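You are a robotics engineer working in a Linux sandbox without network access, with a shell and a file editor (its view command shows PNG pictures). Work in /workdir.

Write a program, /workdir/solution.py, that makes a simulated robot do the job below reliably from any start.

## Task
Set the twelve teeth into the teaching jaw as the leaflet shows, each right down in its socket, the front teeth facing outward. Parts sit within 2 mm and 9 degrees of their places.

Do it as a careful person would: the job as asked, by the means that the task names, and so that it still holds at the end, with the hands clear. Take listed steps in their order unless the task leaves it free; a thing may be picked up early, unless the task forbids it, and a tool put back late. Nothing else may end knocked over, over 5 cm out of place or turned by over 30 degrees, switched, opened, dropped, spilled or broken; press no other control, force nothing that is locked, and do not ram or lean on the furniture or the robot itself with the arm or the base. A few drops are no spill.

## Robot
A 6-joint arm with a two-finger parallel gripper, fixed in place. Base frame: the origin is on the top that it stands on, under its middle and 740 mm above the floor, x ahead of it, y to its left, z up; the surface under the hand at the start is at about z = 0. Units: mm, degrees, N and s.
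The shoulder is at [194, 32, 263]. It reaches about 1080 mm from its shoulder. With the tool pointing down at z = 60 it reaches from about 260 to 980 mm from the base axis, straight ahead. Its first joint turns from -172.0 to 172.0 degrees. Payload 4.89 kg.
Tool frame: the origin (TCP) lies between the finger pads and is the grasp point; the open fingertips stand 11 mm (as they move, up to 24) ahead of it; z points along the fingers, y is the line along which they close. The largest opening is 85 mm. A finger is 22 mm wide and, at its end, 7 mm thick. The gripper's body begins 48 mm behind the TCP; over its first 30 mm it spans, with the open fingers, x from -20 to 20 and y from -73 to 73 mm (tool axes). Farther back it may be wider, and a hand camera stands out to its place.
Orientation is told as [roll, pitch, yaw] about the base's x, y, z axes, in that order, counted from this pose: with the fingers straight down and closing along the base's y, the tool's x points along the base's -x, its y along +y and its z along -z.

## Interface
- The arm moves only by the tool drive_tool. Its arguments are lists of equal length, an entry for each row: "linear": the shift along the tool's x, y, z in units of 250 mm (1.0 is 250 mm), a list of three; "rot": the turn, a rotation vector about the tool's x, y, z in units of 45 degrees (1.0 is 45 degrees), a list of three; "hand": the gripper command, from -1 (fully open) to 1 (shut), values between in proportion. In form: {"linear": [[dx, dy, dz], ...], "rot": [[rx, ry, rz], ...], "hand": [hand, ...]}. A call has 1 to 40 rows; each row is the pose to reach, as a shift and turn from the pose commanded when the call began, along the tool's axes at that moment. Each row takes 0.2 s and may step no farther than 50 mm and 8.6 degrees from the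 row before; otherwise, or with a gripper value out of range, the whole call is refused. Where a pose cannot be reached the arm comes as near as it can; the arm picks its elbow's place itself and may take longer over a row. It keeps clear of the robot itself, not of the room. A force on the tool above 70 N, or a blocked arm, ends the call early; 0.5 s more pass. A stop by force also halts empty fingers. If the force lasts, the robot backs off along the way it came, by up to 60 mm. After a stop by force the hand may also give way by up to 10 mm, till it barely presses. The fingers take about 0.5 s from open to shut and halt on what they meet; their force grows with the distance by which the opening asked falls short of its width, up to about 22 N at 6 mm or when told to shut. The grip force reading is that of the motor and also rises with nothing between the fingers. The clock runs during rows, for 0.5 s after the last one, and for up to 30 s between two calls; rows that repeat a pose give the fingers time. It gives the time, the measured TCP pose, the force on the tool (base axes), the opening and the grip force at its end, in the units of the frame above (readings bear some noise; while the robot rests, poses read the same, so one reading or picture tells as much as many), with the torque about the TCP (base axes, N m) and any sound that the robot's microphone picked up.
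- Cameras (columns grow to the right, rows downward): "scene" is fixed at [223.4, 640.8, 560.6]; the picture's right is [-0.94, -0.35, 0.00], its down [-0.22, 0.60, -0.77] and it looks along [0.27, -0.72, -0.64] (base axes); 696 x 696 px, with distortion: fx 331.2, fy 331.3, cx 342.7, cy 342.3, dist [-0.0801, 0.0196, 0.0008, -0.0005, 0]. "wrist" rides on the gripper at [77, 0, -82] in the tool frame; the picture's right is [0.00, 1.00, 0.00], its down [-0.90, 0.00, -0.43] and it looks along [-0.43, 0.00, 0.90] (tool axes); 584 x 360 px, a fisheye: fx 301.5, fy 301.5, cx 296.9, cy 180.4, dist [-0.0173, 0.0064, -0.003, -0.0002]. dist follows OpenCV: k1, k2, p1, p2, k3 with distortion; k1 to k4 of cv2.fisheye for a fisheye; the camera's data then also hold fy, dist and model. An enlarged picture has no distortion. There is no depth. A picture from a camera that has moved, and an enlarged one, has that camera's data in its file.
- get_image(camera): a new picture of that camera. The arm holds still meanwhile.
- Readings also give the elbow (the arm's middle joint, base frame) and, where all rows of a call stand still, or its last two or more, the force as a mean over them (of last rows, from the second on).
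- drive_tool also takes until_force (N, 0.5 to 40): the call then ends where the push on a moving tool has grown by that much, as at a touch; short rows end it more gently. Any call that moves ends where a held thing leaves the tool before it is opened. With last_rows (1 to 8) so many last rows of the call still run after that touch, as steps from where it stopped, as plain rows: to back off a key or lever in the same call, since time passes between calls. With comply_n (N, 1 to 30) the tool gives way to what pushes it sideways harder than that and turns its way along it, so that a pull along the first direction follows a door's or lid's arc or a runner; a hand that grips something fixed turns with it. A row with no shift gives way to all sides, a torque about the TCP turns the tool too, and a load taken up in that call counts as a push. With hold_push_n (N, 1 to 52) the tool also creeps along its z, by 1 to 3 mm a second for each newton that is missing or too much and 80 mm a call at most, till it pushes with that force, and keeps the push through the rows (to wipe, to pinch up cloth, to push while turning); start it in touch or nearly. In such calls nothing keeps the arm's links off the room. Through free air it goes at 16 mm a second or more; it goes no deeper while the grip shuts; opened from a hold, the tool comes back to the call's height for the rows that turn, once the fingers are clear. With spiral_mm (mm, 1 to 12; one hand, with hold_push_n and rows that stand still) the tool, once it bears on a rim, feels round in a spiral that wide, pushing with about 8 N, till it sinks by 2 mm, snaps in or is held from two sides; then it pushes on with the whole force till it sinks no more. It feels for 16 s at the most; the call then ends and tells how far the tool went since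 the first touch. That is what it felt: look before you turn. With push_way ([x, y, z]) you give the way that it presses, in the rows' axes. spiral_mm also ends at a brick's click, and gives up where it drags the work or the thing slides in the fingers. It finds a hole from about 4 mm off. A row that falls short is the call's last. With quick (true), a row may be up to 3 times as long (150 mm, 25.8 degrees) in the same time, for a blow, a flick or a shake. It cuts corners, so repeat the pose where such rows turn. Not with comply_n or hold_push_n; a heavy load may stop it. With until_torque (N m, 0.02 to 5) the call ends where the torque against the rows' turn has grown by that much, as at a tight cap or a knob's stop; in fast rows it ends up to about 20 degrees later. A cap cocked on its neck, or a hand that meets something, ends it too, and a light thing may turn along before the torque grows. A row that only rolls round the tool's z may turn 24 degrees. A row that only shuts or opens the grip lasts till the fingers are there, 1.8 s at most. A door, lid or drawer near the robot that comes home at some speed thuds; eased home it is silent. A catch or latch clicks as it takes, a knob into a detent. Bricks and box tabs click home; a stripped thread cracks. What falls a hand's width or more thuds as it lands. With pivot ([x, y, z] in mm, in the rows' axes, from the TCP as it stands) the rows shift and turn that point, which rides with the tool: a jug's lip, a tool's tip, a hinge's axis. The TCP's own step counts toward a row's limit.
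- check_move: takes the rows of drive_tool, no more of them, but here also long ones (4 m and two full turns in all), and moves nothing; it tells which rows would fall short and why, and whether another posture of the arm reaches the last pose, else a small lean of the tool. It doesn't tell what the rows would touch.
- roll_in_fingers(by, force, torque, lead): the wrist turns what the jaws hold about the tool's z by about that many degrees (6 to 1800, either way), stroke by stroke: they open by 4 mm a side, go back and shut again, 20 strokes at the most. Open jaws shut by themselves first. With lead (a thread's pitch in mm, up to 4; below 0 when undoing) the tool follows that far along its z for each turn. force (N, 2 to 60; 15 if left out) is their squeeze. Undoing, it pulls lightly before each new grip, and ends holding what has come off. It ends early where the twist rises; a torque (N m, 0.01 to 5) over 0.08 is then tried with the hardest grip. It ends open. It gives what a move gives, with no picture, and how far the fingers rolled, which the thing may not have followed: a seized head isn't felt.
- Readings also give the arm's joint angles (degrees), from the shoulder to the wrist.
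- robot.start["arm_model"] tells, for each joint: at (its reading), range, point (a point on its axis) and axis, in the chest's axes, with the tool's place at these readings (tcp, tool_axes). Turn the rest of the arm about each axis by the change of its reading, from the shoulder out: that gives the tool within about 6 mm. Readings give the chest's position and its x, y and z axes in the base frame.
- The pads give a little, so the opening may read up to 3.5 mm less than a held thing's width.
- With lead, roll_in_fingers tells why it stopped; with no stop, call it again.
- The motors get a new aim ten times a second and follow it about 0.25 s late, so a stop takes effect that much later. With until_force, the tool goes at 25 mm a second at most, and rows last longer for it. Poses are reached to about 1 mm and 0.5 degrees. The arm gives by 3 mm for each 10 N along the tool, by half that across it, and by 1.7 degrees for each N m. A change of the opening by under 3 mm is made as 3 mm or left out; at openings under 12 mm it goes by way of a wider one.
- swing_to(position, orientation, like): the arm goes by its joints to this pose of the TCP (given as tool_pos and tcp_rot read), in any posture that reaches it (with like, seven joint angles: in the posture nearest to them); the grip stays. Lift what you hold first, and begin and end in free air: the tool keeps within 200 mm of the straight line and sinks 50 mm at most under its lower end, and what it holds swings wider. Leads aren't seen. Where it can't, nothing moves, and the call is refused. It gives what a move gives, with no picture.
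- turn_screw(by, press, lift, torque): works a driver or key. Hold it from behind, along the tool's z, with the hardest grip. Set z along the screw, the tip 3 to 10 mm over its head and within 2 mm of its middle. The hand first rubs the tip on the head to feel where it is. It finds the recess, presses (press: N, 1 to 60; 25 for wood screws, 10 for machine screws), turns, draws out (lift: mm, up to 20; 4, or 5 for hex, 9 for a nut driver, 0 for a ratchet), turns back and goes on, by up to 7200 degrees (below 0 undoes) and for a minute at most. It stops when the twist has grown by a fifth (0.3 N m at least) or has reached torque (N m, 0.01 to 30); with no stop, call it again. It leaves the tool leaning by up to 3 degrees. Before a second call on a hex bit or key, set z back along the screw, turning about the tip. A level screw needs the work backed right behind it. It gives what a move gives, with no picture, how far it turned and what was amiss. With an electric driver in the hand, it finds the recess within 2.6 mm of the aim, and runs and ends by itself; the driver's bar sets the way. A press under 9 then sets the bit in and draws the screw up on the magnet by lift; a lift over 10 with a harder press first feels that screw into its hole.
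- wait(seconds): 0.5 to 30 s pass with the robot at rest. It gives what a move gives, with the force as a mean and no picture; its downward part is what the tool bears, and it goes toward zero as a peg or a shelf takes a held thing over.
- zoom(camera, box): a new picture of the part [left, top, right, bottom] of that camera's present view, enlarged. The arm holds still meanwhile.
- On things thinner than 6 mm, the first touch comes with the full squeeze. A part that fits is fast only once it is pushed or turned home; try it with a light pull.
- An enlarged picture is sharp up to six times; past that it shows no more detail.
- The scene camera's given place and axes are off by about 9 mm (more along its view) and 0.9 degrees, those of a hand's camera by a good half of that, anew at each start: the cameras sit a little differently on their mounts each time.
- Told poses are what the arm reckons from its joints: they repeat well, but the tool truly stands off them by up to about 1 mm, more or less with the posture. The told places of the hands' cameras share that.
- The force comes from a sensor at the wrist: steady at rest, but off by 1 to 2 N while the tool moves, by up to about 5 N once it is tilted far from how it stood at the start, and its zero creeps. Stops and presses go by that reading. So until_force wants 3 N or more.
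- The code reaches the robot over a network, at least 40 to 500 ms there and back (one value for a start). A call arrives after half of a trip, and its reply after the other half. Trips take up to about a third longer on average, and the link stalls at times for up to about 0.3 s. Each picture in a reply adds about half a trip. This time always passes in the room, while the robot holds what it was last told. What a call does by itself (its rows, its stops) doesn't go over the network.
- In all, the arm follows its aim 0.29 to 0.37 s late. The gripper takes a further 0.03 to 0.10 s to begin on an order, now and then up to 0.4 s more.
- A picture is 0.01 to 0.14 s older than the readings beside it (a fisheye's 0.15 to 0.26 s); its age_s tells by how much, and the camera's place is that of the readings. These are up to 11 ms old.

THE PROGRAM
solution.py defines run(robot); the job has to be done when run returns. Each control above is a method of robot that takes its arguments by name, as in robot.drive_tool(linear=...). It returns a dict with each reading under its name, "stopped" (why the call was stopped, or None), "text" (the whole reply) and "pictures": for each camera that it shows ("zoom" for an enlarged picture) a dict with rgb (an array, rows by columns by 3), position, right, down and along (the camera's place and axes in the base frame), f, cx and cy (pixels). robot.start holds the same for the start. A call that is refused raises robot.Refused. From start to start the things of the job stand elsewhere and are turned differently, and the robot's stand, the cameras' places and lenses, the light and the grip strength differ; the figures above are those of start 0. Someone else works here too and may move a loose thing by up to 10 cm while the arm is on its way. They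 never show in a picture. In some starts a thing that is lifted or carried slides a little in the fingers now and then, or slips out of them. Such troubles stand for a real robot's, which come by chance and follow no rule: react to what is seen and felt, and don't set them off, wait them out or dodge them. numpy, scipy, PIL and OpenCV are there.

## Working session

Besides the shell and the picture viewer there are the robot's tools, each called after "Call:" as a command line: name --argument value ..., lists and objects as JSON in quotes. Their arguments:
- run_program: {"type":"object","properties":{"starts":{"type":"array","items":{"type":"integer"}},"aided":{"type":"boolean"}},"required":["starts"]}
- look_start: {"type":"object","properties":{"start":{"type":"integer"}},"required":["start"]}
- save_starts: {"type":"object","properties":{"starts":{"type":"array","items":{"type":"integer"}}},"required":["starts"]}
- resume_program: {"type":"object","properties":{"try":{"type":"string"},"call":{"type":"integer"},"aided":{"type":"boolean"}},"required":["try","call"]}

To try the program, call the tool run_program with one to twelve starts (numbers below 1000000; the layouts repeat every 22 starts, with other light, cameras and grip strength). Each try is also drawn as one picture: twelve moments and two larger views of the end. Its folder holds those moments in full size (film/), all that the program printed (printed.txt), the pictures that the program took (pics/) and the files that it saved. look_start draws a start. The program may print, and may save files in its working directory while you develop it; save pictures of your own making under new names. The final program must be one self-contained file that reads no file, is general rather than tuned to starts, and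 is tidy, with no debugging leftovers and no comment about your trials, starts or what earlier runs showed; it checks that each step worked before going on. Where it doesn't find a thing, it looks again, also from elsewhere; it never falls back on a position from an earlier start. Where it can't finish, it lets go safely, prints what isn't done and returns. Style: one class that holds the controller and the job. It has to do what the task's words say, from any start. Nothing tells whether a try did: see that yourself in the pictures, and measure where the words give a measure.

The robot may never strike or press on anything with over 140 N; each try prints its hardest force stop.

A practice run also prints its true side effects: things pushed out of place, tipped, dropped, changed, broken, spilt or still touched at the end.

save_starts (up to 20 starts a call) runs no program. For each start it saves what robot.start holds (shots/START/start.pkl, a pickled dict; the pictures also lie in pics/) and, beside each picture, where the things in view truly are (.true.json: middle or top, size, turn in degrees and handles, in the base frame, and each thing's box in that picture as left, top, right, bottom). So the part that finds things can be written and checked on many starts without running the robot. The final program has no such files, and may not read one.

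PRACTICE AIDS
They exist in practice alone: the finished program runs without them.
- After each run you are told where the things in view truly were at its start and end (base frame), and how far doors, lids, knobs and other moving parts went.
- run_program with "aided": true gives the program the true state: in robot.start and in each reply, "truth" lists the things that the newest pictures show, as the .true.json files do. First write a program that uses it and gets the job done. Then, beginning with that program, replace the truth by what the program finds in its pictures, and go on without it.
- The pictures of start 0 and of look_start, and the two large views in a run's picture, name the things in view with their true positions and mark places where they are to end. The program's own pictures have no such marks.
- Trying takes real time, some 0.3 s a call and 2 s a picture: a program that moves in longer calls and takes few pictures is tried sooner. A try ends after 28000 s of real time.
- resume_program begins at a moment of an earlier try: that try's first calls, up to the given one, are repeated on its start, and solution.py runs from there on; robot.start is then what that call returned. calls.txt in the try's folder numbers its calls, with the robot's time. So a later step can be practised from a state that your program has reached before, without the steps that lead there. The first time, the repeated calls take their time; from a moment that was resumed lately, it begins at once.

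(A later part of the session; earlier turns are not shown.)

```bash
cd /workdir && cat src/b_vision.py
```

```text
def read_pose(reply):
    pose = frame(reply['tool_pos'])
    pose[:3, :3] = Rotation.from_euler('xyz', reply['tcp_rot'], degrees=True).as_matrix() * (-1, 1, -1)
    return pose


def camera_pose(picture):
    pose = frame(picture['position'])
    axes = np.column_stack([picture['right'], picture['down'], picture['along']])
    pose[:3, :3] = Rotation.from_matrix(axes).as_matrix()
    return pose


def project(view, points, camera=None):
    """The pixels at which a view shows points, and the pixels per mm there."""
    camera = view.camera if camera is None else camera
    local = (points - camera[:3, 3]) @ camera[:3, :3]
    scale = view.f / np.maximum(local[..., 2], 1)
    return local[..., :2] * scale[..., None] + view.centre, scale


def sight(view, pixel):
    return unit(view.camera[:3, :3] @ np.append((pixel - view.centre) / view.f, 1))


def on_level(view, pixel, z):
    ray = sight(view, pixel)
    return view.camera[:3, 3] + ray * (z - view.camera[2, 3]) / min(ray[2], -0.05)


def sample(image, pixels):
    pixels = np.asarray(pixels, np.float32)
    return cv2.remap(image, pixels[..., 0], pixels[..., 1], cv2.INTER_LINEAR)


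def in_picture(view, pixels, border=4):
    return ((pixels > border) & (pixels < np.array(view.colour.shape[1::-1]) - border)).all(-1)


def covered(view, solids, grow=0):
    """The mask of the pixels that show these solids."""
    mask = np.zeros(view.colour.shape[:2], np.uint8)
    for body in solids:
        pixels = project(view, body.corners)[0].clip(-2e4, 2e4)
        cv2.fillConvexPoly(mask, cv2.convexHull(np.int32(np.round(pixels))), 1)
    return cv2.dilate(mask, np.ones((2 * int(grow) + 1,) * 2, np.uint8)) > 0


def tooth_outline(kind, view, pose, spacing):
    """Points on a tooth's outline (its own frame), their normals in the picture, and which are root."""
    hulls = []
    for part in tooth_shape(kind).parts:
        pixels, scale = project(view, place(pose, part))
        order = cv2.convexHull(np.float32(pixels), returnPoints=False)[:, 0]
        order = np.append(order, order[0])
        sides = np.diff(pixels[order], axis=0)
        hulls.append((part[order], pixels[order], unit(sides)[:, ::-1] * (1, -1), length(sides)))
    points, normals, roots = [], [], []
    for index, (corners, pixels, outward, sides) in enumerate(hulls):
        ends = np.append(0, np.cumsum(sides))
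        marks = np.arange(0, ends[-1], spacing * scale[0])
        side = np.searchsorted(ends, marks, 'right') - 1
        part = ((marks - ends[side]) / sides[side])[:, None]
        at = pixels[side] * (1 - part) + pixels[side + 1] * part
        _, other, other_outward, _ = hulls[1 - index]
        free = (at @ other_outward.T - (other[:-1] * other_outward).sum(1)).max(1) > 0.3 * scale[0]
        points.append((corners[side] * (1 - part) + corners[side + 1] * part)[free])
        normals.append(outward[side][free])
        roots.append(np.full(free.sum(), index == 0))
    return np.vstack(points), np.vstack(normals), np.concatenate(roots)


def rim_outline(rims, view, pose):
    """The same for points on straight edges."""
    start, end = (project(view, place(pose, rims[:, :3] + step * rims[:, 3:]))[0] for step in (0, 1))
    return rims[:, :3], unit(end - start)[:, ::-1] * (1, -1), np.zeros(len(rims), bool)


def find_edges(image, pixels, normals, scale, span):
    """How far along each normal the best edge lies (mm), and whether there is one.

    In a colour picture any edge counts; in a likelihood map only a fall along the normal.
    """
    pitch = span / 12
    steps = np.arange(-13, 14) * pitch
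    values = sample(image, pixels[:, None] + (normals * scale[:, None])[:, None] * steps[:, None])
    change = values[:, :-2] - values[:, 2:]
    if image.ndim == 3:
        strength, least = length(change), 0.012 * np.clip(2 * pitch * scale, 0.5, 3)
    else:
        strength, least = change, 0.12
    best = (strength * np.exp(-0.7 * (steps[1:-1] / span) ** 2)).argmax(1)
    inner, rows = best.clip(1, 23), np.arange(len(best))
    before, peak, after = (strength[rows, inner + k] for k in (-1, 0, 1))
    fine = np.clip((after - before) / (2 * np.maximum(2 * peak - before - after, 1e-9)), -0.5, 0.5)
    return (inner - 12 + fine) * pitch, (best == inner) & (peak > least)


def align(outline, pose, views, solids, spans, leeway, pivot=(0, 0, 0), layer='colour', prior=None,
          play=0.01):
    """Moves a model till its outline lies on the edges of the views.

    leeway is how far it may be off the prior pose (3 shifts and 3 turns, in its own frame); play is
    how far each view may be off the others. The score is the share of the outline that fits.
    """
    prior = pose if prior is None else prior
    centre = frame(pivot)
    stiffness = 1 / np.array([*leeway, *[play] * 2 * len(views), EDGE_BIAS]) ** 2
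    drift = np.zeros((len(views), 2))
    fit = Record(pose=pose, score=0.0, scores=np.zeros(len(views)), count=0, inside=[])
    for span in spans:
        slopes, offsets, owners, fit.inside = [], [], [], []
        seen = np.zeros(len(views))
        for index, view in enumerate(views):
            points, normals, roots = outline(view, fit.pose)
            world = place(fit.pose, points)
            pixels, scale = project(view, world)
            pixels = pixels + drift[index] * scale[:, None]
            keep = in_picture(view, pixels) & ~hidden(view.camera[:3, 3], world, solids + view.hand)
            seen[index] = keep.sum()
            if not keep.any():
                continue
            points, normals, pixels, scale = points[keep], normals[keep], pixels[keep], scale[keep]
            fit.inside.append((view, pixels - 1.2 * normals * scale[:, None], roots[keep]))
            offset, found = find_edges(getattr(view, layer), pixels, normals, scale, span)
            depth = -((pixels - view.centre) / view.f * normals).sum(1)
            push = np.column_stack([normals, depth]) @ view.camera[:3, :3].T @ fit.pose[:3, :3]
            slope = np.zeros((len(points), len(stiffness)))
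            slope[:, :3], slope[:, 3:6] = push, np.radians(np.cross(points - pivot, push))
            slope[:, 6 + 2 * index:8 + 2 * index], slope[:, -1] = normals, 1
            slopes.append(slope[found])
            offsets.append(offset[found])
            owners.append(np.full(found.sum(), index))
        fit.count = seen.sum()
        if sum(map(len, offsets)) < 8:
            fit.score, fit.scores = 0.0, 0 * seen
            break
        slopes, offsets = np.vstack(slopes), np.concatenate(offsets)
        away = inverse(prior @ centre) @ fit.pose @ centre
        away = np.concatenate([away[:3, 3], turn_of(away), drift.ravel(), [0]])
        step = np.zeros(len(stiffness))
        for width in (span / 2, span / 3, span / 4, span / 6):
            weight = 1 / (1 + ((offsets - slopes @ step) / width) ** 2) / (0.25 * span + 0.1) ** 2
            step = np.linalg.solve(slopes.T * weight @ slopes + np.diag(stiffness),
                                   slopes.T @ (weight * offsets) - stiffness * away)
        fit.pose = fit.pose @ centre @ frame(step[:3], step[3:6]) @ inverse(centre)
        drift += step[6:-1].reshape(-1, 2)
        good = np.exp(-0.5 * ((offsets - slopes @ step) / (span / 4)) ** 2)
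        fit.scores = np.bincount(np.concatenate(owners), good, len(views)) / np.maximum(seen, 1)
        fit.score = good.sum() / fit.count
    return fit


def match_plan(views, layer, around, reach, pitch, patches, yaws):
    """Finds a flat pattern on the plane of the pose `around`, within `reach` of its origin.

    layer makes a map of a view; patches are (polygon, weight), drawn in their order.
    Gives the pose and a score up to 1.
    """
    half = math.ceil(max(length(polygon).max() for polygon, _ in patches) / pitch)
    x, y = np.meshgrid(*(np.arange(-count, count + 1) * pitch
                         for count in half + np.broadcast_to(reach, 2) // pitch))
    plan = seen = 0
    for view in views:
        pixels = project(view, place(around, np.dstack([x, y, 0 * x])))[0]
        clear = np.float32(~covered(view, view.hand, 3))
        plan, seen = plan + sample(np.float32(layer(view)) * clear, pixels), seen + sample(clear, pixels)
    plan = plan / np.maximum(seen, 1)
    best = (around, -1.0)
    for yaw in yaws:
        pattern = np.zeros((2 * half + 1,) * 2, np.float32)
        for polygon, weight in patches:
            corners = polygon @ flat(0, 0, 0, yaw)[:2, :2].T / pitch + half
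            cv2.fillPoly(pattern, [np.int32(np.round(corners * 16))], weight, shift=4)
        scores = cv2.matchTemplate(plan, pattern, cv2.TM_CCORR) / pattern.clip(0).sum()
        _, score, _, (column, row) = cv2.minMaxLoc(scores)
        if score > best[1]:
            best = (around @ flat(x[0, column + half], y[row + half, 0], 0, yaw), score)
    return best


def bluish(view):
    colour = cv2.GaussianBlur(view.colour, (0, 0), 1) + 0.02
    cast = np.median((colour / colour.mean(2, keepdims=True)).reshape(-1, 3), axis=0)
    red, green, blue = np.moveaxis(colour / cast, 2, 0)
    hue = ramp(np.log((green + blue) / (2 * red)), 0.22, 0.36)
    return hue * ramp(green / np.median(green[hue >= min(0.9, hue.max())]), 0.55, 0.8)


def pink(view):
    excess = view.colour[..., 0] - 1.2 * view.colour[..., 1]
    return ramp(excess / max(np.percentile(excess, 99.7), 0.03), 0.1, 0.75)


def pale(view):
    return ramp(view.colour[..., 0] / np.percentile(view.colour[..., 0], 97), 0.5, 0.7)


def match_board(views, around, reach, pitch, yaws):
    patches = [(rectangle(BOARD[0] + 35, BOARD[1] + 35), -1), (rectangle(*BOARD[:2]), 1),
               (rectangle(70, 60), 0)]
    patches += [(rectangle(*HOLDER[:2], x), -0.4) for x in (-HOLDER_X, HOLDER_X)]
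    pose, score = match_plan(views, bluish, shifted(around, BOARD[2] * UP), reach, pitch, patches, yaws)
    return shifted(pose, -BOARD[2] * UP), score


def match_jaw(views, around, reach, pitch, yaws):
    shape = jaw_shape()
    patches = [(np.array(JAW_BASE + [(-x, y) for x, y in JAW_BASE[::-1]]) * 1.1, -0.4)]
    patches += [(cv2.convexHull(np.float32(body.corners[:, :2]))[:, 0], 1) for body in shape.gum]
    patches += [(socket.mouth, -0.5) for socket in shape.sockets]
    patches += [(rectangle(14, 14, *pose[:2, 3]), -0.5) for pose in shape.molars]
    return match_plan(views, pink, around, reach, pitch, patches, yaws)


def match_leaflet(views, board):
    """The board's two ends look the same: gives it the right way round, the leaflet's pose and a score."""
    half = LEAFLET_WIDTH / 2
    patches = [(rectangle(half + 30, 18, 0, -4), -1), (rectangle(half, 7, 0, 7), 1)]
    return max(((way, *match_plan(views, pale, way @ flat(0, 210), (240, 90), 2, patches, range(-15, 16)))
                for way in (board, board @ flat(0, 0, 0, 180))), key=lambda match: match[2])


def rows_for(start, poses):
    """The rows that lead from the start pose through these poses."""
    steps = [inverse(start) @ pose for pose in poses]
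    return dict(linear=[(step[:3, 3] / 250).tolist() for step in steps],
                rot=[(turn_of(step) / 45).tolist() for step in steps])


def add_layers(view, white):
    """Adds maps of how likely each pixel is to show a tooth, and to show a root."""
    red, green, blue = np.moveaxis(cv2.GaussianBlur(view.colour, (0, 0), 1) / white + 0.01, 2, 0)
    not_gum = 1 - ramp(np.log(red / green), 0.25, 0.4)
    view.root = np.float32(ramp(np.log(green / blue), 0.15, 0.3) * ramp(red, 0.08, 0.16) * not_gum)
    view.tooth = np.float32(np.maximum(ramp(red + 0.8 * (red - blue), 0.25, 0.55) * not_gum, view.root))


def thickness(view, layer, known, point):
    """For each pixel, how deep (mm) it lies in a patch of the layer that is no known solid."""
    scale = project(view, point)[1]
    mask = (getattr(view, layer) > 0.5) & ~covered(view, known + view.hand, 2 * scale)
    mask = cv2.morphologyEx(np.uint8(mask), cv2.MORPH_CLOSE, np.ones((3, 3), np.uint8))
    return cv2.distanceTransform(np.pad(mask, 1), cv2.DIST_L2, 5)[1:-1, 1:-1] / np.float32(scale)


def thickest(views, layer, known, around, reach, levels):
    """The point near `around` that lies deepest in the layer's patches in all views, and how deep."""
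    ticks = np.arange(-reach, reach + 1, 2.0)
    grid = np.stack(np.meshgrid(around[0] + ticks, around[1] + ticks, levels), -1).reshape(len(ticks), -1, 3)
    depth = np.mean([np.sqrt(sample(thickness(view, layer, known, around), project(view, grid)[0]))
                     for view in views], axis=0) ** 2
    best = np.unravel_index((depth * (1 - 0.008 * length(grid - around))).argmax(), depth.shape)
    return grid[best], depth[best]


def fit_tooth(kind, pose, views, solids, spans, leeway=(8, 8, 8, 25, 25, 40), play=0.15, **options):
    """Aligns a tooth. Its merit is the score, lowered where root or crown have the wrong colour."""
    spacing = 1.2 if min(spans) < 1.5 else 3.0
    fit = align(lambda view, at: tooth_outline(kind, view, at, spacing), pose, views, solids, spans,
                leeway, TOOTH_MIDDLE, play=play, **options)
    right = [np.where(roots, sample(view.root, pixels[None])[0], 1 - sample(view.root, pixels[None])[0])
             for view, pixels, roots in fit.inside]
    fit.kind, fit.merit = kind, fit.score * (np.concatenate(right).mean() if right else 0)
    return fit


def alike(a, b):
    """Whether two fits mean the same tooth the same way round."""
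    return a.kind == b.kind and min(gap(a.pose, pose)[1] for pose in either_way(b.kind, b.pose)) < 30


def identify(views, solids, guesses, layer='tooth'):
    """The best fit of any kind of tooth from guesses of (crown's middle, axis), with its lead."""
    fits = []
    for (crown, axis), kind in itertools.product(guesses, TEETH):
        start = from_axes(unit(np.cross(axis, (0.6, 0.48, 0.64))), axis, crown - 32 * axis)
        fits += [fit_tooth(kind, start @ flat(0, 0, 0, roll), views, solids, (7, 4, 2.5), layer=layer)
                 for roll in range(0, 360 if TEETH[kind].keyed else 180, 45)]
    rivals = []
    for fit in sorted(fits, key=lambda fit: -fit.merit):
        if len(rivals) < 8 and sum(alike(fit, other) for other in rivals) < 2:
            rivals.append(fit)
    fits = [fit_tooth(fit.kind, fit.pose, views, solids, (3, 2, 1.4, 1)) for fit in rivals]
    best = max(fits, key=lambda fit: fit.merit)
    fits += [fit_tooth(best.kind, best.pose @ flat(0, 0, 0, roll), views, solids, (3, 2, 1.4, 1))
             for roll in (0, 90, 180, 270)]
    best = max(fits, key=lambda fit: fit.merit)
    best.lead = best.merit - max((fit.merit for fit in fits if not alike(fit, best)), default=0)
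    return best


def solve_mount(views, poses, error, jaw):
    """The camera's mounting error and the jaw's pose that agree best with the jaw's pose in each view."""
    points = np.array([socket.rim[0, :3] for socket in jaw_shape().sockets])
    targets = [project(view, place(pose, points)) for view, pose in zip(views, poses)]

    def unpack(x):
        return error @ frame(x[:3], x[3:6]), jaw @ flat(*x[6:])

    def misses(x):
        mount, pose = unpack(x)
        return np.concatenate([(project(view, place(pose, points), view.told @ mount)[0] - pixels).ravel()
                               / scale.mean() for view, (pixels, scale) in zip(views, targets)])

    result = least_squares(misses, np.zeros(10), loss='soft_l1', f_scale=0.3)
    return (*unpack(result.x), math.sqrt(np.mean(result.fun ** 2)))
```

```bash
cd /workdir && sed -n 1,400p src/c_job.py
```

```text
class ToothSetter:
    """The controller and the job. A step that doesn't work raises RuntimeError."""

    def __init__(self, robot):
        self.robot = robot
        self.reading = robot.start
        self.tool = read_pose(robot.start)
        self.opening = FULL_OPENING
        self.lens = robot.start['pictures']['wrist']
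        self.mount = inverse(self.tool) @ camera_pose(self.lens)
        self.mount_error = np.eye(4)
        self.white = None
        self.board = self.jaw = self.leaflet = None
        self.stand = [block(*PLINTH), block(*MAST)]
        self.furniture = self.stand
        self.jaw_solids = []
        self.safe_height = LEAFLET_SECTION[1][1] + 40
        self.teeth = []
        self.held = None

    # What is known of the room

    def set_board(self, board, leaflet):
        self.board, self.leaflet = board, leaflet
        shape = board_shape()
        self.furniture = self.stand + moved(shape.solids + shape.walls, board) + moved([leaflet_shape()], leaflet)

    def set_jaw(self, pose):
        self.jaw, self.jaw_solids = pose, moved(jaw_shape().solids, pose)
        for tooth in self.teeth:
            if tooth.socket:
                self.set_tooth(tooth, pose @ tooth.in_jaw, tooth.socket)

    def set_tooth(self, tooth, pose, socket=None):
        tooth.pose, tooth.socket, tooth.in_jaw = pose, socket, inverse(self.jaw) @ pose
        tooth.solids = moved(tooth_shape(tooth.kind).solids, pose, SOCKET_PLAY if socket else 0)

    def solids(self, without=None):
        teeth = [tooth for tooth in self.teeth if tooth is not without]
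        return [body for tooth in teeth for body in tooth.solids] + self.jaw_solids + self.furniture

    def hand_balls(self, tool):
        """The hand as it is now, and what it holds, at a pose of the tool."""
        balls = hand_shape(round(self.reading['opening'])).balls
        if self.held:
            balls = np.vstack([balls, carried(self.held.in_tool, tooth_shape(self.held.kind).balls)])
        return carried(tool, balls)

    def arm_slack(self, tool):
        """Positive if the arm can take this pose, well clear of the furniture and of itself."""
        joints = joints_for(tool)
        if joints is None:
            return -math.inf
        column, forearm, wrist = arm_balls(joints)
        hand = carried(tool, hand_outline())
        return min(joint_slack(joints), ball_gap(np.vstack([hand, wrist]), column) - 9, ball_gap(hand, forearm) - 7,
                   clearance(np.vstack([forearm, wrist]), self.furniture + self.jaw_solids) - 15)

    def air_slack(self, tool):
        """Positive if the hand, too, is in free air at this pose."""
        balls = self.hand_balls(tool)
        return min(lowest(balls) - self.safe_height, clearance(balls, self.furniture) - 10, self.arm_slack(tool))

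    # Moving

    def drive(self, poses, opening=None, **options):
        """Moves through the poses. Gives the reason if the robot stopped on the way."""
        if opening is not None:
            self.opening = min(opening, FULL_OPENING)
        hand = 1 - 2 * self.opening / FULL_OPENING
        for first in range(0, len(poses), 20):
            part = poses[first:first + 20]
            self.reading = self.robot.drive_tool(**rows_for(self.tool, part), hand=[hand] * len(part), **options)
            self.tool = read_pose(self.reading)
            if self.reading['stopped']:
                return self.reading['stopped']
        return None

    def route(self, goal):
        """A way through free air to the goal, as low as it can be, or None."""
        least = min(0, self.air_slack(self.tool) - 0.5)
        for height in (0, 170, 250, 340, 420):
            up, over = (shifted(pose, max(0, height - pose[2, 3]) * UP) for pose in (self.tool, goal))
            across = swing(up, over)
            if across is None:
                continue
            rise, fall = between(self.tool, up, 30), between(over, goal, 30)
            if all(self.air_slack(pose) > least for pose in rise + across + fall):
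                return rise + across + fall + [goal, goal]
        return None

    def follow(self, way):
        stop = self.drive(way)
        if stop:
            raise RuntimeError(f'the arm stopped on its way: {stop}')

    def travel(self, goal):
        way = self.route(goal)
        if way is None:
            raise RuntimeError('there is no free way for the arm')
        self.follow(way)

    # Seeing

    def zoom(self, camera, box):
        picture = self.robot.zoom(camera=camera, box=[int(edge) for edge in box])['pictures']['zoom']
        told = camera_pose(picture)
        view = Record(told=told, camera=told, f=picture['f'], centre=np.array([picture['cx'], picture['cy']]),
                      colour=cv2.GaussianBlur(np.float32(picture['rgb']) / 255, (0, 0), 0.8), hand=[])
        if self.white is not None:
            add_layers(view, self.white)
        return view

    def picture(self, target, half):
        """An enlarged picture from the hand camera that shows `half` mm on each side of the target."""
        local = place(inverse(self.tool @ self.mount @ self.mount_error), target)
        f, size = self.lens['f'], np.array(self.lens['rgb'].shape[1::-1])
        middle = unit(local[:2]) * f * math.radians(angle(local, UP)) + (self.lens['cx'], self.lens['cy'])
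        reach = np.clip(f * math.atan(half / length(local)), size[0] / 12, size[1] / 2)
        middle = np.clip(middle, reach, size - reach)
        view = self.zoom('wrist', [*(middle - reach), *(middle + reach)])
        view.camera = view.told @ self.mount_error
        view.hand = moved(hand_shape(round(self.reading['opening'])).solids, self.tool)
        return view

    def look(self, target, half, distance, lean, earlier=(), without=None, level_only=False):
        """Pictures the target from a clear side, leaning about as asked, and unlike the earlier views."""
        solids = [body for body in self.solids(without)
                  if length(body.centre - target) < body.radius + distance]
        glaring = [body for body in solids if body.pale]
        marks = target + np.vstack([np.eye(3), -np.eye(3)]) * (12, 12, 6)
        now, options = joints_for(self.tool), []
        for slope, azimuth in itertools.product((0,) if level_only else (0, 15, 30, 42, 55), range(0, 360, 20)):
            camera = flat(*target, azimuth) @ frame(turn=(0, -slope, 0)) @ LOOKING_DOWN @ frame((0, 0, -distance))
            eye, ray = camera[:3, 3], camera[:3, 2]
            cost = (abs(slope - lean) + sum(max(0, 70 - angle(ray, view.camera[:3, 2])) ** 2 / 50 for view in earlier) +
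                    120 * hidden(eye, marks, solids).mean() + 30 * hidden(eye, marks + 70 * ray, glaring).mean())
            for roll in (0, 60, -60, 120, -120) if slope else (0,):
                tool = camera @ flat(0, 0, 0, roll) @ inverse(self.mount @ self.mount_error)
                joints = joints_for(tool)
                if joint_slack(joints) > SLACK:
                    effort = 0 if now is None else abs(joints - now).max()
                    sameness = sum(180 - angle(place(tool, self.mount[:3, 1]) - tool[:3, 3], view.camera[:3, 1]) for view in earlier)
                    options.append((cost + 0.1 * (abs(roll) + sameness) + 0.04 * effort, tool))
        for _, tool in sorted(options, key=lambda option: option[0]):
            way = self.air_slack(tool) > SLACK and self.route(tool)
            if way:
                self.follow(way)
                if distance > 300 and not self.held and self.opening < FULL_OPENING:
                    self.set_opening(FULL_OPENING)
                return self.picture(target, half)
        raise RuntimeError('the hand camera cannot be brought into place')

    # Finding the board, the leaflet and the jaw

    def glances(self):
        """Wide views that need no travel: the scene camera's, and the hand camera's as the hand turns."""
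        height, width = self.robot.start['pictures']['scene']['rgb'].shape[:2]
        yield [self.zoom('scene', (0, 0, width, height))]
        views = []
        for turn in (0, 90, 90, -270):
            goal = self.tool @ flat(0, 0, 0, turn)
            way = swing(self.tool, goal)
            if way and min(map(self.arm_slack, way)) > 0:
                self.follow(way + [goal])
                for side in (-1, 1):
                    views.append(self.picture(place(self.tool, (-100, side * 150, 300)), 500))
        yield views

    def find_things(self):
        """Finds board, leaflet and jaw, and calibrates the hand camera on the jaw."""
        self.follow(between(self.tool, shifted(self.tool, (self.safe_height + 70 - self.tool[2, 3]) * UP), 30))
        for views in self.glances():
            board, score = match_board(views, flat(700, 0), 700, 8, range(0, 180, 4))
            if score < 0.2 or not self.place_board(views, board):
                continue
            for _ in range(3):
                wide = []
                for _ in range(2):
                    wide.append(self.look(self.board[:3, 3], 360, 540, 0, wide, level_only=True))
                if self.place_board(wide, self.board) and self.calibrate_from(wide):
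                    return
        raise RuntimeError('the board with the jaw was not found')

    def place_board(self, views, rough):
        board, _ = match_board(views, rough, 48, 3, range(-5, 6))
        board, leaflet, score = match_leaflet(views, board)
        if score > 0.2:
            self.set_board(board, leaflet)
        return score > 0.2

    def calibrate_from(self, wide):
        """Calibrates on the jaw that the wide views show, then places the board anew by them."""
        jaw, score = match_jaw(wide, shifted(self.board, GUM_HEIGHT * UP), 330, 3, range(0, 360, 5))
        self.set_jaw(jaw)
        self.safe_height = TRAVEL_HEIGHT + 10
        if score < 0.15 or not self.calibrate():
            return False
        for view in wide:
            view.camera = view.told @ self.mount_error
        level = self.jaw[2, 3] - GUM_HEIGHT
        self.safe_height = level + TRAVEL_HEIGHT
        return self.place_board(wide, shifted(self.board, (level - self.board[2, 3]) * UP))

    def jaw_outline(self, view, pose):
        """The rims of the empty sockets and the outlines of the teeth that stand in the jaw."""
        seated = [tooth for tooth in self.teeth if tooth.socket]
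        parts = [rim_outline(socket.rim, view, pose) for socket in jaw_shape().sockets
                 if not any(tooth.socket is socket for tooth in seated)]
        for tooth in seated:
            points, normals, roots = tooth_outline(tooth.kind, view, pose @ tooth.in_jaw, 4)
            parts.append((place(tooth.in_jaw, points), normals, roots))
        return tuple(np.concatenate(column) for column in zip(*parts))

    def calibrate(self):
        views, poses = [], []
        for distance, lean in ((270, 15), (200, 30), (270, 42), (200, 42), (330, 30), (270, 42), (210, 15)):
            view = self.look(place(self.jaw, (0, -15, 5)), 105, distance, lean, views[-3:])
            pose, _ = match_jaw([view], self.jaw, 30, 1, np.arange(-8, 8.1, 1))
            fit = align(self.jaw_outline, pose, [view], [], (4, 3, 2, 1.4, 1), (10, 10, 15, 1.5, 1.5, 3))
            if fit.score > 0.45:
                views.append(view)
                poses.append(fit.pose)
        if len(views) < 5:
            return False
        for _ in range(3):
            error, jaw, miss = solve_mount(views, poses, np.eye(4), self.jaw)
            for view in views:
                view.camera = view.told @ error
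            solids = moved(jaw_shape().solids[-3:], jaw)
            poses = [align(self.jaw_outline, jaw, [view], solids, (2, 1.4, 1), (2, 2, 3, 0.5, 0.5, 1)).pose
                     for view in views]
        if miss > 0.6:
            return False
        self.mount_error = error
        self.set_jaw(jaw)
        tops = np.array([place(jaw @ pose, (x, y, 40)) for pose in jaw_shape().molars
                         for x in (-6, 0, 6) for y in (-6, 0, 6)])
        self.white = np.median(np.vstack([
            sample(view.colour, project(view, tops)[0][None])[0][
                in_picture(view, project(view, tops)[0]) & ~hidden(view.camera[:3, 3], tops, view.hand)]
            for view in views]), axis=0)
        return True

    def refine_board(self, views):
        """Places the board exactly, by the holes and edges of its holders."""
        rims = board_shape().rims
        fit = align(lambda view, pose: rim_outline(rims, view, pose), self.board, views, self.solids()[:-len(self.furniture)],
                    (5, 3, 2, 1.4), (5, 5, 0.001, 0.001, 0.001, 1), play=0.3)
        if fit.score > 0.3:
            self.set_board(fit.pose, self.leaflet)

    # Finding the teeth

    def known_patches(self):
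        """The solids that could be taken for a tooth that isn't known yet."""
        return [body for body in self.solids() if body.pale] + self.stand

    def clues(self, views):
        """Places on the table where the views show something like an unknown tooth, clearest first."""
        found = []
        for view, (layer, least) in itertools.product(views, (('tooth', 3.5), ('root', 2.5))):
            level = self.board[2, 3] + 25
            known = self.known_patches() if layer == 'tooth' else [
                body for tooth in self.teeth for body in tooth.solids] + self.furniture[-1:]
            depth = thickness(view, layer, known, on_level(view, view.centre, level))
            count, labels, stats, _ = cv2.connectedComponentsWithStats(np.uint8(depth > least))
            for label in range(1, count):
                patch = np.where(labels == label, depth, 0)
                _, deepest, _, pixel = cv2.minMaxLoc(patch)
                point = on_level(view, np.array(pixel), level)
                if deepest < 24 and (abs(place(inverse(self.board), point)[:2]) < TABLE).all():
                    found.append((min(deepest, 8) - 0.01 * length(point[:2] - view.camera[:2, 3]), point))
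        return [point for _, point in sorted(found, key=lambda clue: -clue[0])]

    def inspect(self, point):
        """Looks closely at a place and adds the tooth that is there. Gives it, or None."""
        levels = self.board[2, 3] + np.arange(6, 76, 2)
        known, solids, views, fit = self.known_patches(), self.solids(), [], None
        for lean in (15, 42, 42, 55, 30):
            views.append(self.look(point, 55, 200, lean, views))
            crown, depth = thickest(views, 'tooth', known, point, 24, levels if views[1:] else point[2:])
            root, root_depth = thickest(views, 'root', [], point, 40, levels)
            if depth < 2.5 and root_depth < 2:
                return None
            if depth >= 2.5:
                point = crown
            if len(views) < 3:
                continue
            guesses = [(crown, UP)]
            if root_depth > 1 and angle(crown - root, UP) > 20:
                guesses.append((crown, unit(crown - root)))
            fit = identify(views, solids, guesses)
            if fit.merit < 0.4 and root_depth > 2:
                axes = [UP] + [flat(0, 0, 0, yaw)[:3, 0] for yaw in range(0, 360, 30)]
                fit = max(fit, identify(views, solids, [(root + 20 * axis, axis) for axis in axes], 'colour'),
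                          key=lambda fit: fit.merit)
            if fit.merit > 0.55 and fit.lead > 0.06:
                break
        if fit.merit < 0.4:
            return None
        tooth = Record(kind=fit.kind, troubles=0)
        self.note('found', fit.kind, fit.merit, fit.lead, len(views), pose=fit.pose)
        self.set_tooth(tooth, fit.pose)
        self.teeth.append(tooth)
        return tooth

    def follow_clues(self, views):
        tried = []
        while len(self.teeth) < len(jaw_shape().sockets) and len(tried) < 30:
            fresh = [point for point in self.clues(views) if all(length(point - old) > 15 for old in tried)]
            if not fresh:
                return
            tried.append(fresh[0])
            self.inspect(fresh[0])

    def search(self, spots, lean=0):
        """Surveys spots of the table: forgets teeth that have gone from there, and adds new ones."""
        views = []
        for spot in spots:
            views.append(self.look(spot, 195, 400, lean, views[-1:] if lean else ()))
        for tooth in [tooth for tooth in self.teeth if not tooth.socket]:
            crown = place(tooth.pose, [(0, 0, 30)])
            signs = [sample(view.tooth, project(view, crown)[0][None])[0, 0] for view in views
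                     if in_picture(view, project(view, crown)[0], 15)[0]
                     and not hidden(view.camera[:3, 3], crown, self.solids(tooth) + view.hand)[0]]
            if signs and max(signs) < 0.2:
                self.forget(tooth)
        self.follow_clues(views)
        return views

    def spots(self, xs, ys):
        """Points of the table, given in the board's frame, that are well within reach."""
        points = [place(self.board, (x, y, 15)) for row, y in enumerate(ys) for x in xs[::(-1) ** row]]
        return [point for point in points if 130 < length((point - SHOULDER)[:2]) < 1050]

    def find_teeth(self, near=None):
        """Searches ever more widely until all teeth are known."""
        rounds = [([] if near is None else [near], 0), (self.spots((-310, 0, 310), (-130, 130)), 0),
                  ([self.jaw[:3, 3]] * 2, 30), (self.spots((-470, -160, 160, 470), (-240, 0, 240)), 25)]
        for spots, lean in rounds:
            if spots and len(self.teeth) < len(jaw_shape().sockets):
                self.search(spots, lean)

    def forget(self, tooth):
        self.teeth = [other for other in self.teeth if other is not tooth]

    # Planning

    def way_up(self, tool, balls, solids, load=None):
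        """The corners of a clear way from a low pose up into free air, and the room that it leaves.

        A load first goes straight up, as far as a socket is deep.
        """
        room = clearance(carried(tool, balls), solids, AMPLE_ROOM)
        if room < LEAST_ROOM or self.arm_slack(tool) < 0:
            return None
        lifted = shifted(tool, (0 if load is None else SOCKET_DEPTH + 3) * UP)
        everything = balls if load is None else np.vstack([balls, load])
        best = None
        for back in (0, 45, 100):
            out = lifted @ frame((0, 0, -back))
            rise = max(0, self.safe_height + SLACK - lowest(carried(out, everything)))
            tops = (shifted(out, (rise + more) * UP) for more in (0, 25, 60))
            top = next((top for top in tops if clearance(carried(top, everything), self.furniture) > 14), None)
            if top is None or self.arm_slack(top) < SLACK:
                continue
            swept = ([carried(pose, balls) for pose in between(tool, lifted, 6)] +
                     [carried(pose, everything) for pose in along([lifted, out, top], 7)])
            left = clearance(np.vstack(swept), solids, room)
            if left >= LEAST_ROOM and (best is None or left > best.room):
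                best = Record(corners=[tool, lifted, out, top], room=left)
            if left > room - 0.3:
                break
        return best

    def passage(self, kind, pose, grip, width, solids, margins):
        """The ways by which the open hand, and the hand with the tooth, come to and leave a tooth's pose."""
        tool, shape = pose @ grip, tooth_shape(kind)
        solids = [body for body in solids if length(body.centre - tool[:3, 3]) < body.radius + 300]
        loaded = self.way_up(tool, hand_shape(round(width)).balls, solids, carried(inverse(grip), shape.balls))
        if loaded is None:
            return None
        options = []
        for extra, margin in enumerate(margins):
            empty = self.way_up(tool, hand_shape(round(width + margin)).balls, solids + moved(shape.solids, pose, 1))
            if empty:
                options.append(Record(empty=empty.corners, loaded=loaded.corners, opening=width + margin,
                                      cost=5 * (AMPLE_ROOM - min(empty.room, loaded.room)) + 2 * extra))
                if empty.room >= loaded.room:
                    break
        return min(options, key=lambda option: option.cost, default=None)

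    def socket_seats(self, kind):
        """The seats that come next for this kind. The middle incisors go first, to leave the fingers room."""
        empty = [socket for socket in self.empty_sockets() if socket.kind == kind]
        return [Record(pose=pose, depth=SOCKET_DEPTH, socket=socket, cost=0)
                for socket in empty if socket.rank == empty[0].rank
                for pose in either_way(kind, self.jaw @ socket.pose)]
```

```bash
cd /workdir && sed -n 400,800p src/c_job.py
```

```text
    def hole_seats(self, kind, without=None):
        poses = [self.board @ hole.pose for hole in board_shape().holes if hole.kind == kind]
        others = [body for body in self.solids(without) if body.pale]
        return [Record(pose=pose @ flat(0, 0, 0, turn), depth=HOLDER[2] - BOARD[2], socket=None, cost=25)
                for pose in poses for turn in (0, 180)
                if clearance(rod(place(pose, (0, 0, 20)), place(pose, (0, 0, 50)), 16), others) > 3]

    def open_spots(self):
        """Free points of the table, best first."""
        solids = [body for body in self.solids() if body.corners[:, 2].max() > self.board[2, 3] + 5]
        points = [place(self.board, (x, y, 0)) for x in range(-500, 501, 50) for y in range(-260, 261, 40)]
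        return sorted(points, key=lambda point: 0.15 * abs(length((point - SHOULDER)[:2]) - 520) -
                      clearance(np.vstack([balls_at(point + z * UP, 0.6 * z) for z in (0, 220, 450)]), solids, 130))

    def table_seats(self, kind):
        spot = self.open_spots()[0]
        return [Record(pose=flat(*spot, yaw) @ pose, depth=0, socket=None, cost=50 + cost)
                for pose, cost in resting_poses(kind) for yaw in range(0, 360, 30)]

    def plan(self, tooth, seats, leads_on=lambda seat: True):
        """The best grip for taking a tooth to one of the seats, with the ways there, or None."""
        kind, options, solids = tooth.kind, grips(tooth.kind), self.solids(tooth)
        tilt = tilt_of(tooth.pose @ options.poses)
        above = place(tooth.pose, options.tips)[..., 2].min(1) - self.board[2, 3]
        usable = np.flatnonzero((tilt < STEEPEST) & (above > LEAST_ROOM))
        pairs = []
        for number, seat in enumerate(seats):
            seat_tilt = tilt_of(seat.pose @ options.poses[usable])
            above = place(seat.pose, options.tips[usable])[..., 2].min(1) - place(
                seat.pose, tooth_shape(kind).points)[:, 2].min() - seat.depth
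            costs = (options.costs[usable] + 0.25 * tilt[usable] + seat.cost +
                     (0.6 if seat.socket else 0.25) * seat_tilt)
            fine = (seat_tilt < STEEPEST) & (above > LEAST_ROOM)
            pairs += zip(costs[fine], usable[fine], itertools.repeat(number))
        take = lru_cache(None)(lambda index: self.passage(
            kind, tooth.pose, options.poses[index], options.widths[index], solids, (13, 8, 5)))
        useful = lru_cache(None)(lambda number: leads_on(seats[number]))
        best = None
        for cost, index, number in sorted(pairs):
            if best and cost > best.cost - 2:
                break
            grip, width, seat = options.poses[index], options.widths[index], seats[number]
            if joint_slack(joints_for(seat.pose @ grip)) < 2 * SLACK or not take(index):
                continue
            leave = self.passage(kind, seat.pose, grip, width, solids, (6,))
            if leave and useful(number):
                cost += take(index).cost + leave.cost
                if best is None or cost < best.cost:
                    best = Record(tooth=tooth, width=width, take=take(index), seat=seat, cost=cost)
        return best

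    def plan_stage(self, tooth, stages):
        """A plan that brings a tooth to its socket, or to a place from which it needs fewer stages."""
        def leads_on(seat):
            return seat.socket or self.plan_stage(Record(kind=tooth.kind, pose=seat.pose), stages - 1)

        seats = self.socket_seats(tooth.kind) + (self.hole_seats(tooth.kind, tooth) if stages > 1 else [])
        plan = self.plan(tooth, seats, leads_on)
        if plan is None and stages > 2:
            plan = self.plan(tooth, self.table_seats(tooth.kind), leads_on)
        return plan

    def next_move(self, kind):
        """The easiest move that brings a tooth of this kind on, or else takes a neighbour out of its way."""
        loose = [tooth for tooth in self.teeth if not tooth.socket]
        wanted = sorted((tooth for tooth in loose if tooth.kind == kind), key=lambda tooth: tooth.troubles)
        for tooth in wanted:
            plan = self.plan_stage(tooth, 3)
            if plan:
                return plan
        for tooth, other in itertools.product(wanted, loose):
            if other is not tooth and gap(tooth.pose, other.pose, TOOTH_MIDDLE)[0] < 70:
                plan = (self.plan(other, [seat for seat in self.hole_seats(other.kind)
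                                          if gap(seat.pose, tooth.pose)[0] > 100]) or
                        self.plan(other, self.table_seats(other.kind)))
                if plan:
                    return plan
        return None

    # Handling

    def feel_along(self, corners, force=4):
        """Goes gently through the corners. False if something was in the way."""
        way = along([self.tool] + corners, 5)
        return not self.drive(way + way[-1:], until_force=force)

    def set_opening(self, opening):
        self.drive([self.tool] * 3, opening)

    def back_out(self, corners):
        """Follows a way up into free air, shifted to where the tool is."""
        offset = self.tool @ inverse(corners[0])
        way = along([offset @ corner for corner in corners], 10)
        self.follow(way + way[-1:])

    def pick(self, plan):
        tooth, take = plan.tooth, plan.take
        self.travel(take.empty[-1])
        self.set_opening(take.opening)
        view = self.picture(place(tooth.pose, TOOTH_MIDDLE), 45)
        fit = fit_tooth(tooth.kind, tooth.pose, [view], self.solids(tooth), (2.5, 1.6, 1),
                        (0.5, 0.5, 0.5, 1, 1, 2), play=0.01)
        distance, turn = gap(fit.pose, tooth.pose, TOOTH_MIDDLE)
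        self.note('hover', tooth.kind, fit.merit, distance, turn, fit.count)
        if fit.merit < 0.35 or distance > 2.5 or turn > 8:
            raise RuntimeError(f'a {tooth.kind} is not where it was')
        correction = fit.pose @ inverse(tooth.pose)
        way = [correction @ corner for corner in take.empty]
        if not self.feel_along(way[::-1]) and gap(self.tool, way[0])[0] > 2:
            self.back_out([self.tool] + way[1:] if length(self.tool[:3, 3] - way[0][:3, 3]) < 30 else [self.tool, way[-1]])
            raise RuntimeError(f'the fingers touched something on their way to a {tooth.kind}')
        self.set_opening(0)
        self.forget(tooth)
        self.note('grip', self.reading['opening'], plan.width, gap(self.tool, way[0]), self.reading['ft_force'])
        if abs(self.reading['opening'] + 0.5 - plan.width) > 5:
            self.set_opening(take.opening)
            self.back_out(way)
            raise RuntimeError(f'the fingers did not close on the {tooth.kind} as planned')
        self.held = Record(kind=tooth.kind, in_tool=inverse(self.tool) @ fit.pose, troubles=tooth.troubles)
        self.back_out(take.loaded)

    def still_held(self):
        return self.reading['opening'] > 4

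    def measure_held(self, view):
        """Finds how the tooth sits in the fingers."""
        held, solids = self.held, self.solids()
        if not self.still_held():
            raise RuntimeError(f'the {held.kind} has slipped out of the fingers')
        expected = self.tool @ held.in_tool
        fit = fit_tooth(held.kind, expected, [view], solids, (2.5, 1.6, 1), (0.3, 0.3, 0.6, 4, 4, 6), play=0.01)
        first = fit.merit
        if fit.merit < 0.55 or gap(fit.pose, expected, TOOTH_MIDDLE)[0] > 2:
            pads = self.tool @ frame((0, 0, 17))
            starts = [shifted(pads @ frame(turn=(0, swung, 0)) @ inverse(pads) @ expected @ flat(0, 0, 0, rolled),
                              -slid * UP)
                      for swung in (0, -15, 15, -35, 35) for rolled in (0, -25, 25) for slid in (0, 4, 8)]
            fits = [fit_tooth(held.kind, start, [view], solids, (5, 3, 2, 1.4, 1), (0.6, 0.6, 1.2, 8, 8, 10), play=0.01)
                    for start in starts]
            fit = max([fit] + fits, key=lambda fit: fit.merit - 0.004 * sum(gap(fit.pose, expected, TOOTH_MIDDLE)))
        self.note('held', first, fit.merit, fit.count, place(inverse(expected) @ fit.pose, TOOTH_MIDDLE) - TOOTH_MIDDLE,
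                  turn_of(inverse(expected) @ fit.pose), pose=fit.pose)
        if fit.merit < 0.3:
            raise RuntimeError(f'the {held.kind} in the fingers cannot be made out')
        held.in_tool = inverse(self.tool) @ fit.pose

    def held_solids(self):
        return moved(tooth_shape(self.held.kind).solids, self.tool @ self.held.in_tool) if self.held else []

    def check_jaw(self, view):
        """Refines the jaw's pose by a view. False if it is not where it was."""
        solids = self.jaw_solids[-3:] + self.held_solids() + [
            body for tooth in self.teeth for body in moved(tooth_shape(tooth.kind).solids, tooth.pose)]
        fit = align(self.jaw_outline, self.jaw, [view], solids, (3, 2, 1.4, 1), (1, 1, 0.001, 0.001, 0.001, 1))
        self.note('jaw', fit.score, fit.count, (inverse(self.jaw) @ fit.pose)[:3, 3], yaw_of(inverse(self.jaw) @ fit.pose))
        if fit.score > 0.4:
            self.set_jaw(fit.pose)
        return fit.score > 0.4

    def find_jaw(self):
        """Finds the jaw again, wherever it has gone."""
        views = []
        for _ in range(3):
            views.append(self.look(self.jaw[:3, 3], 230, 420, 0, views))
            views[-1].hand += self.held_solids()
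            jaw, score = match_jaw(views[-1:], self.jaw, 200, 2, range(0, 360, 4))
            if score > 0.2:
                self.set_jaw(jaw)
                view = self.look(place(jaw, (0, -15, 0)), 105, 270, 15)
                view.hand += self.held_solids()
                self.set_jaw(match_jaw([view], jaw, 16, 1, np.arange(-6, 6.1, 0.5))[0])
                if self.check_jaw(view) and self.check_jaw(view):
                    return
        raise RuntimeError('the jaw has gone')

    def check_hole(self, seat, view):
        """Refines the board's pose, and the seat with it, by the holes in a view."""
        rims, before = board_shape().rims, self.board
        solids = [body for body in self.solids() if body.pale] + self.held_solids()
        fit = align(lambda view, pose: rim_outline(rims, view, pose), before, [view], solids, (3, 2, 1.4, 1),
                    (1.5, 1.5, 0.001, 0.001, 0.001, 0.1))
        self.note('hole', fit.score, fit.count, place(inverse(seat.pose) @ fit.pose @ inverse(before) @ seat.pose, (0, 0, 0)))
        if fit.score < 0.3:
            raise RuntimeError('the holder is not where it was')
        seat.pose = fit.pose @ inverse(before) @ seat.pose

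    def held_passage(self, seat):
        return self.passage(self.held.kind, seat.pose, inverse(self.held.in_tool), self.reading['opening'] + 0.5,
                            self.solids(), (6, 4))

    def choose_seat(self, planned):
        """The planned seat if the grip still suits it, or else another."""
        kind = self.held.kind
        sockets = self.socket_seats(kind) if planned.socket else []
        seats = sorted(sockets, key=lambda seat: sum(gap(seat.pose, planned.pose))) or [planned]
        for group in (lambda: seats, lambda: self.hole_seats(kind), lambda: self.table_seats(kind)):
            for seat in group():
                if tilt_of(seat.pose @ inverse(self.held.in_tool)) < STEEPEST + 8:
                    passage = self.held_passage(seat)
                    if passage:
                        return seat, passage
        raise RuntimeError(f'the {kind} cannot be set anywhere with this grip')

    def bring_over(self, seat):
        """Carries the tooth over a seat and checks both there. Gives the seat and the ways to it."""
        for _ in range(5):
            seat, passage = self.choose_seat(seat)
            self.travel(passage.loaded[-1])
            view = self.picture(place(self.tool @ self.held.in_tool, (0, 0, 0)), 70)
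            self.measure_held(view)
            if seat.socket:
                before = self.jaw
                if not self.check_jaw(view):
                    self.find_jaw()
                seat.pose = self.jaw @ inverse(before) @ seat.pose
            elif seat.depth:
                self.check_hole(seat, view)
            now = self.held_passage(seat)
            if now and max(gap(now.loaded[-1], self.tool)) < 15:
                return seat, now
        raise RuntimeError('the tooth could not be brought over its place')

    def sink(self, seat):
        """Lowers the tooth into a seat, whose walls guide the root. Gives how far it stays above the floor."""
        goal = seat.pose @ inverse(self.held.in_tool)
        way = along([self.tool, shifted(goal, (seat.depth + 3) * UP), shifted(goal, -0.8 * UP)], 2)
        stop = self.drive(way + way[-1:], until_force=9 if seat.depth else 3.5)
        self.note('sink', (self.tool - goal)[:3, 3], stop and stop[:60], self.reading['ft_force'])
        return self.tool[2, 3] - goal[2, 3]

    def put(self, seat):
        """Sets the held tooth into a seat, or as the grip allows into another. Gives the tooth."""
        for _ in range(3):
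            seat, passage = self.bring_over(seat)
            top = passage.loaded[-1]
            if not self.feel_along(passage.loaded[:1:-1] + [shifted(passage.loaded[1], 5 * UP)]):
                self.follow(between(self.tool, top, 10))
                raise RuntimeError('something is in the way over the seat')
            if seat.depth:
                self.measure_held(self.picture(place(self.tool @ self.held.in_tool, TOOTH_MIDDLE), 40))
            height = self.sink(seat)
            if not self.still_held():
                raise RuntimeError(f'the {self.held.kind} has slipped out of the fingers')
            if height < max(seat.depth - 7, 6):
                break
            self.back_out(passage.loaded)
        else:
            raise RuntimeError(f'the {self.held.kind} does not go in')
        tooth = Record(kind=self.held.kind, troubles=self.held.troubles)
        self.held = None
        self.set_opening(passage.opening)
        self.back_out(passage.empty)
        self.set_tooth(tooth, seat.pose)
        return tooth, seat

    def check_tooth(self, tooth, socket):
        """Looks at a tooth that was just let go, and notes where it is. True if it sits in the socket."""
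        middle = place(tooth.pose, (0, 0, 32))
        solids = self.solids(tooth)
        views = [self.picture(middle, 60)]
        views.append(self.look(middle, 60, 200, 50, views, tooth))
        fit = fit_tooth(tooth.kind, tooth.pose, views, solids, (4, 2.5, 1.6, 1), (3, 3, 3, 8, 8, 10))
        self.note('check', fit.merit, fit.scores, place(inverse(tooth.pose) @ fit.pose, TOOTH_MIDDLE) - TOOTH_MIDDLE,
                  turn_of(inverse(tooth.pose) @ fit.pose), pose=fit.pose)
        if fit.merit < 0.4:
            raise RuntimeError(f'the {tooth.kind} is not where it was let go')
        distance, turn = gap(fit.pose, tooth.pose, TOOTH_MIDDLE)
        seated = socket and distance < 1.8 and turn < 8
        self.set_tooth(tooth, fit.pose, socket if seated else None)
        self.teeth.append(tooth)

    def let_go(self):
        """Gets the hand into free air and empty: what it holds is set down on a free part of the table."""
        rise = self.safe_height + 5 - lowest(self.hand_balls(self.tool))
        if rise > 0:
            self.drive(between(self.tool, shifted(self.tool, rise * UP), 10), until_force=15)
        if self.held and self.still_held():
            for spot, yaw in itertools.product(self.open_spots()[:4], range(0, 360, 45)):
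                low = flat(*spot, yaw) @ LOOKING_DOWN @ frame((0, 0, -22))
                way = self.arm_slack(low) > SLACK and self.route(shifted(low, (self.safe_height + 50) * UP))
                if way:
                    self.follow(way)
                    self.feel_along([low], 3)
                    self.held = None
                    self.set_opening(FULL_OPENING)
                    self.follow(between(self.tool, way[-1], 15))
                    break
        else:
            self.held = None

    # The job

    def empty_sockets(self):
        return [socket for socket in jaw_shape().sockets if not any(tooth.socket is socket for tooth in self.teeth)]

    def fill(self, kind):
        """Fills the sockets of one kind, trying again after troubles."""
        for _ in range(6 * sum(socket.kind == kind for socket in self.empty_sockets())):
            if not self.socket_seats(kind):
                return
            plan = None
            try:
                plan = self.next_move(kind)
                if plan is None:
                    self.teeth = [tooth for tooth in self.teeth if tooth.socket]
                    self.find_teeth()
                    plan = self.next_move(kind)
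                if plan is None:
                    return
                self.note('plan', kind, plan.cost, 'socket' if plan.seat.socket else plan.seat.depth, plan.width, plan.take.opening,
                          tilt_of(plan.take.empty[0]), pose=plan.tooth.pose)
                self.pick(plan)
                tooth, seat = self.put(plan.seat)
                self.check_tooth(tooth, seat.socket)
            except (RuntimeError, self.robot.Refused) as trouble:
                print(f'Trying again, as {trouble}.')
                self.let_go()
                if plan:
                    self.forget(plan.tooth)
                self.find_teeth(self.tool[:3, 3] * (1, 1, 0) + self.board[2, 3] * UP)

    def note(self, *words, **more):
        pass

    def run(self):
        self.find_things()
        self.refine_board(self.search(self.spots((-310, 0, 310), (-130, 130))))
        self.find_teeth()
        for kind in TEETH:
            self.fill(kind)
        self.let_go()
        self.look(self.jaw[:3, 3], 110, 330, 15)
        for socket in self.empty_sockets():
            print(f'Not done: a {socket.kind} is not in its socket.')


def run(robot):
    ToothSetter(robot).run()
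```

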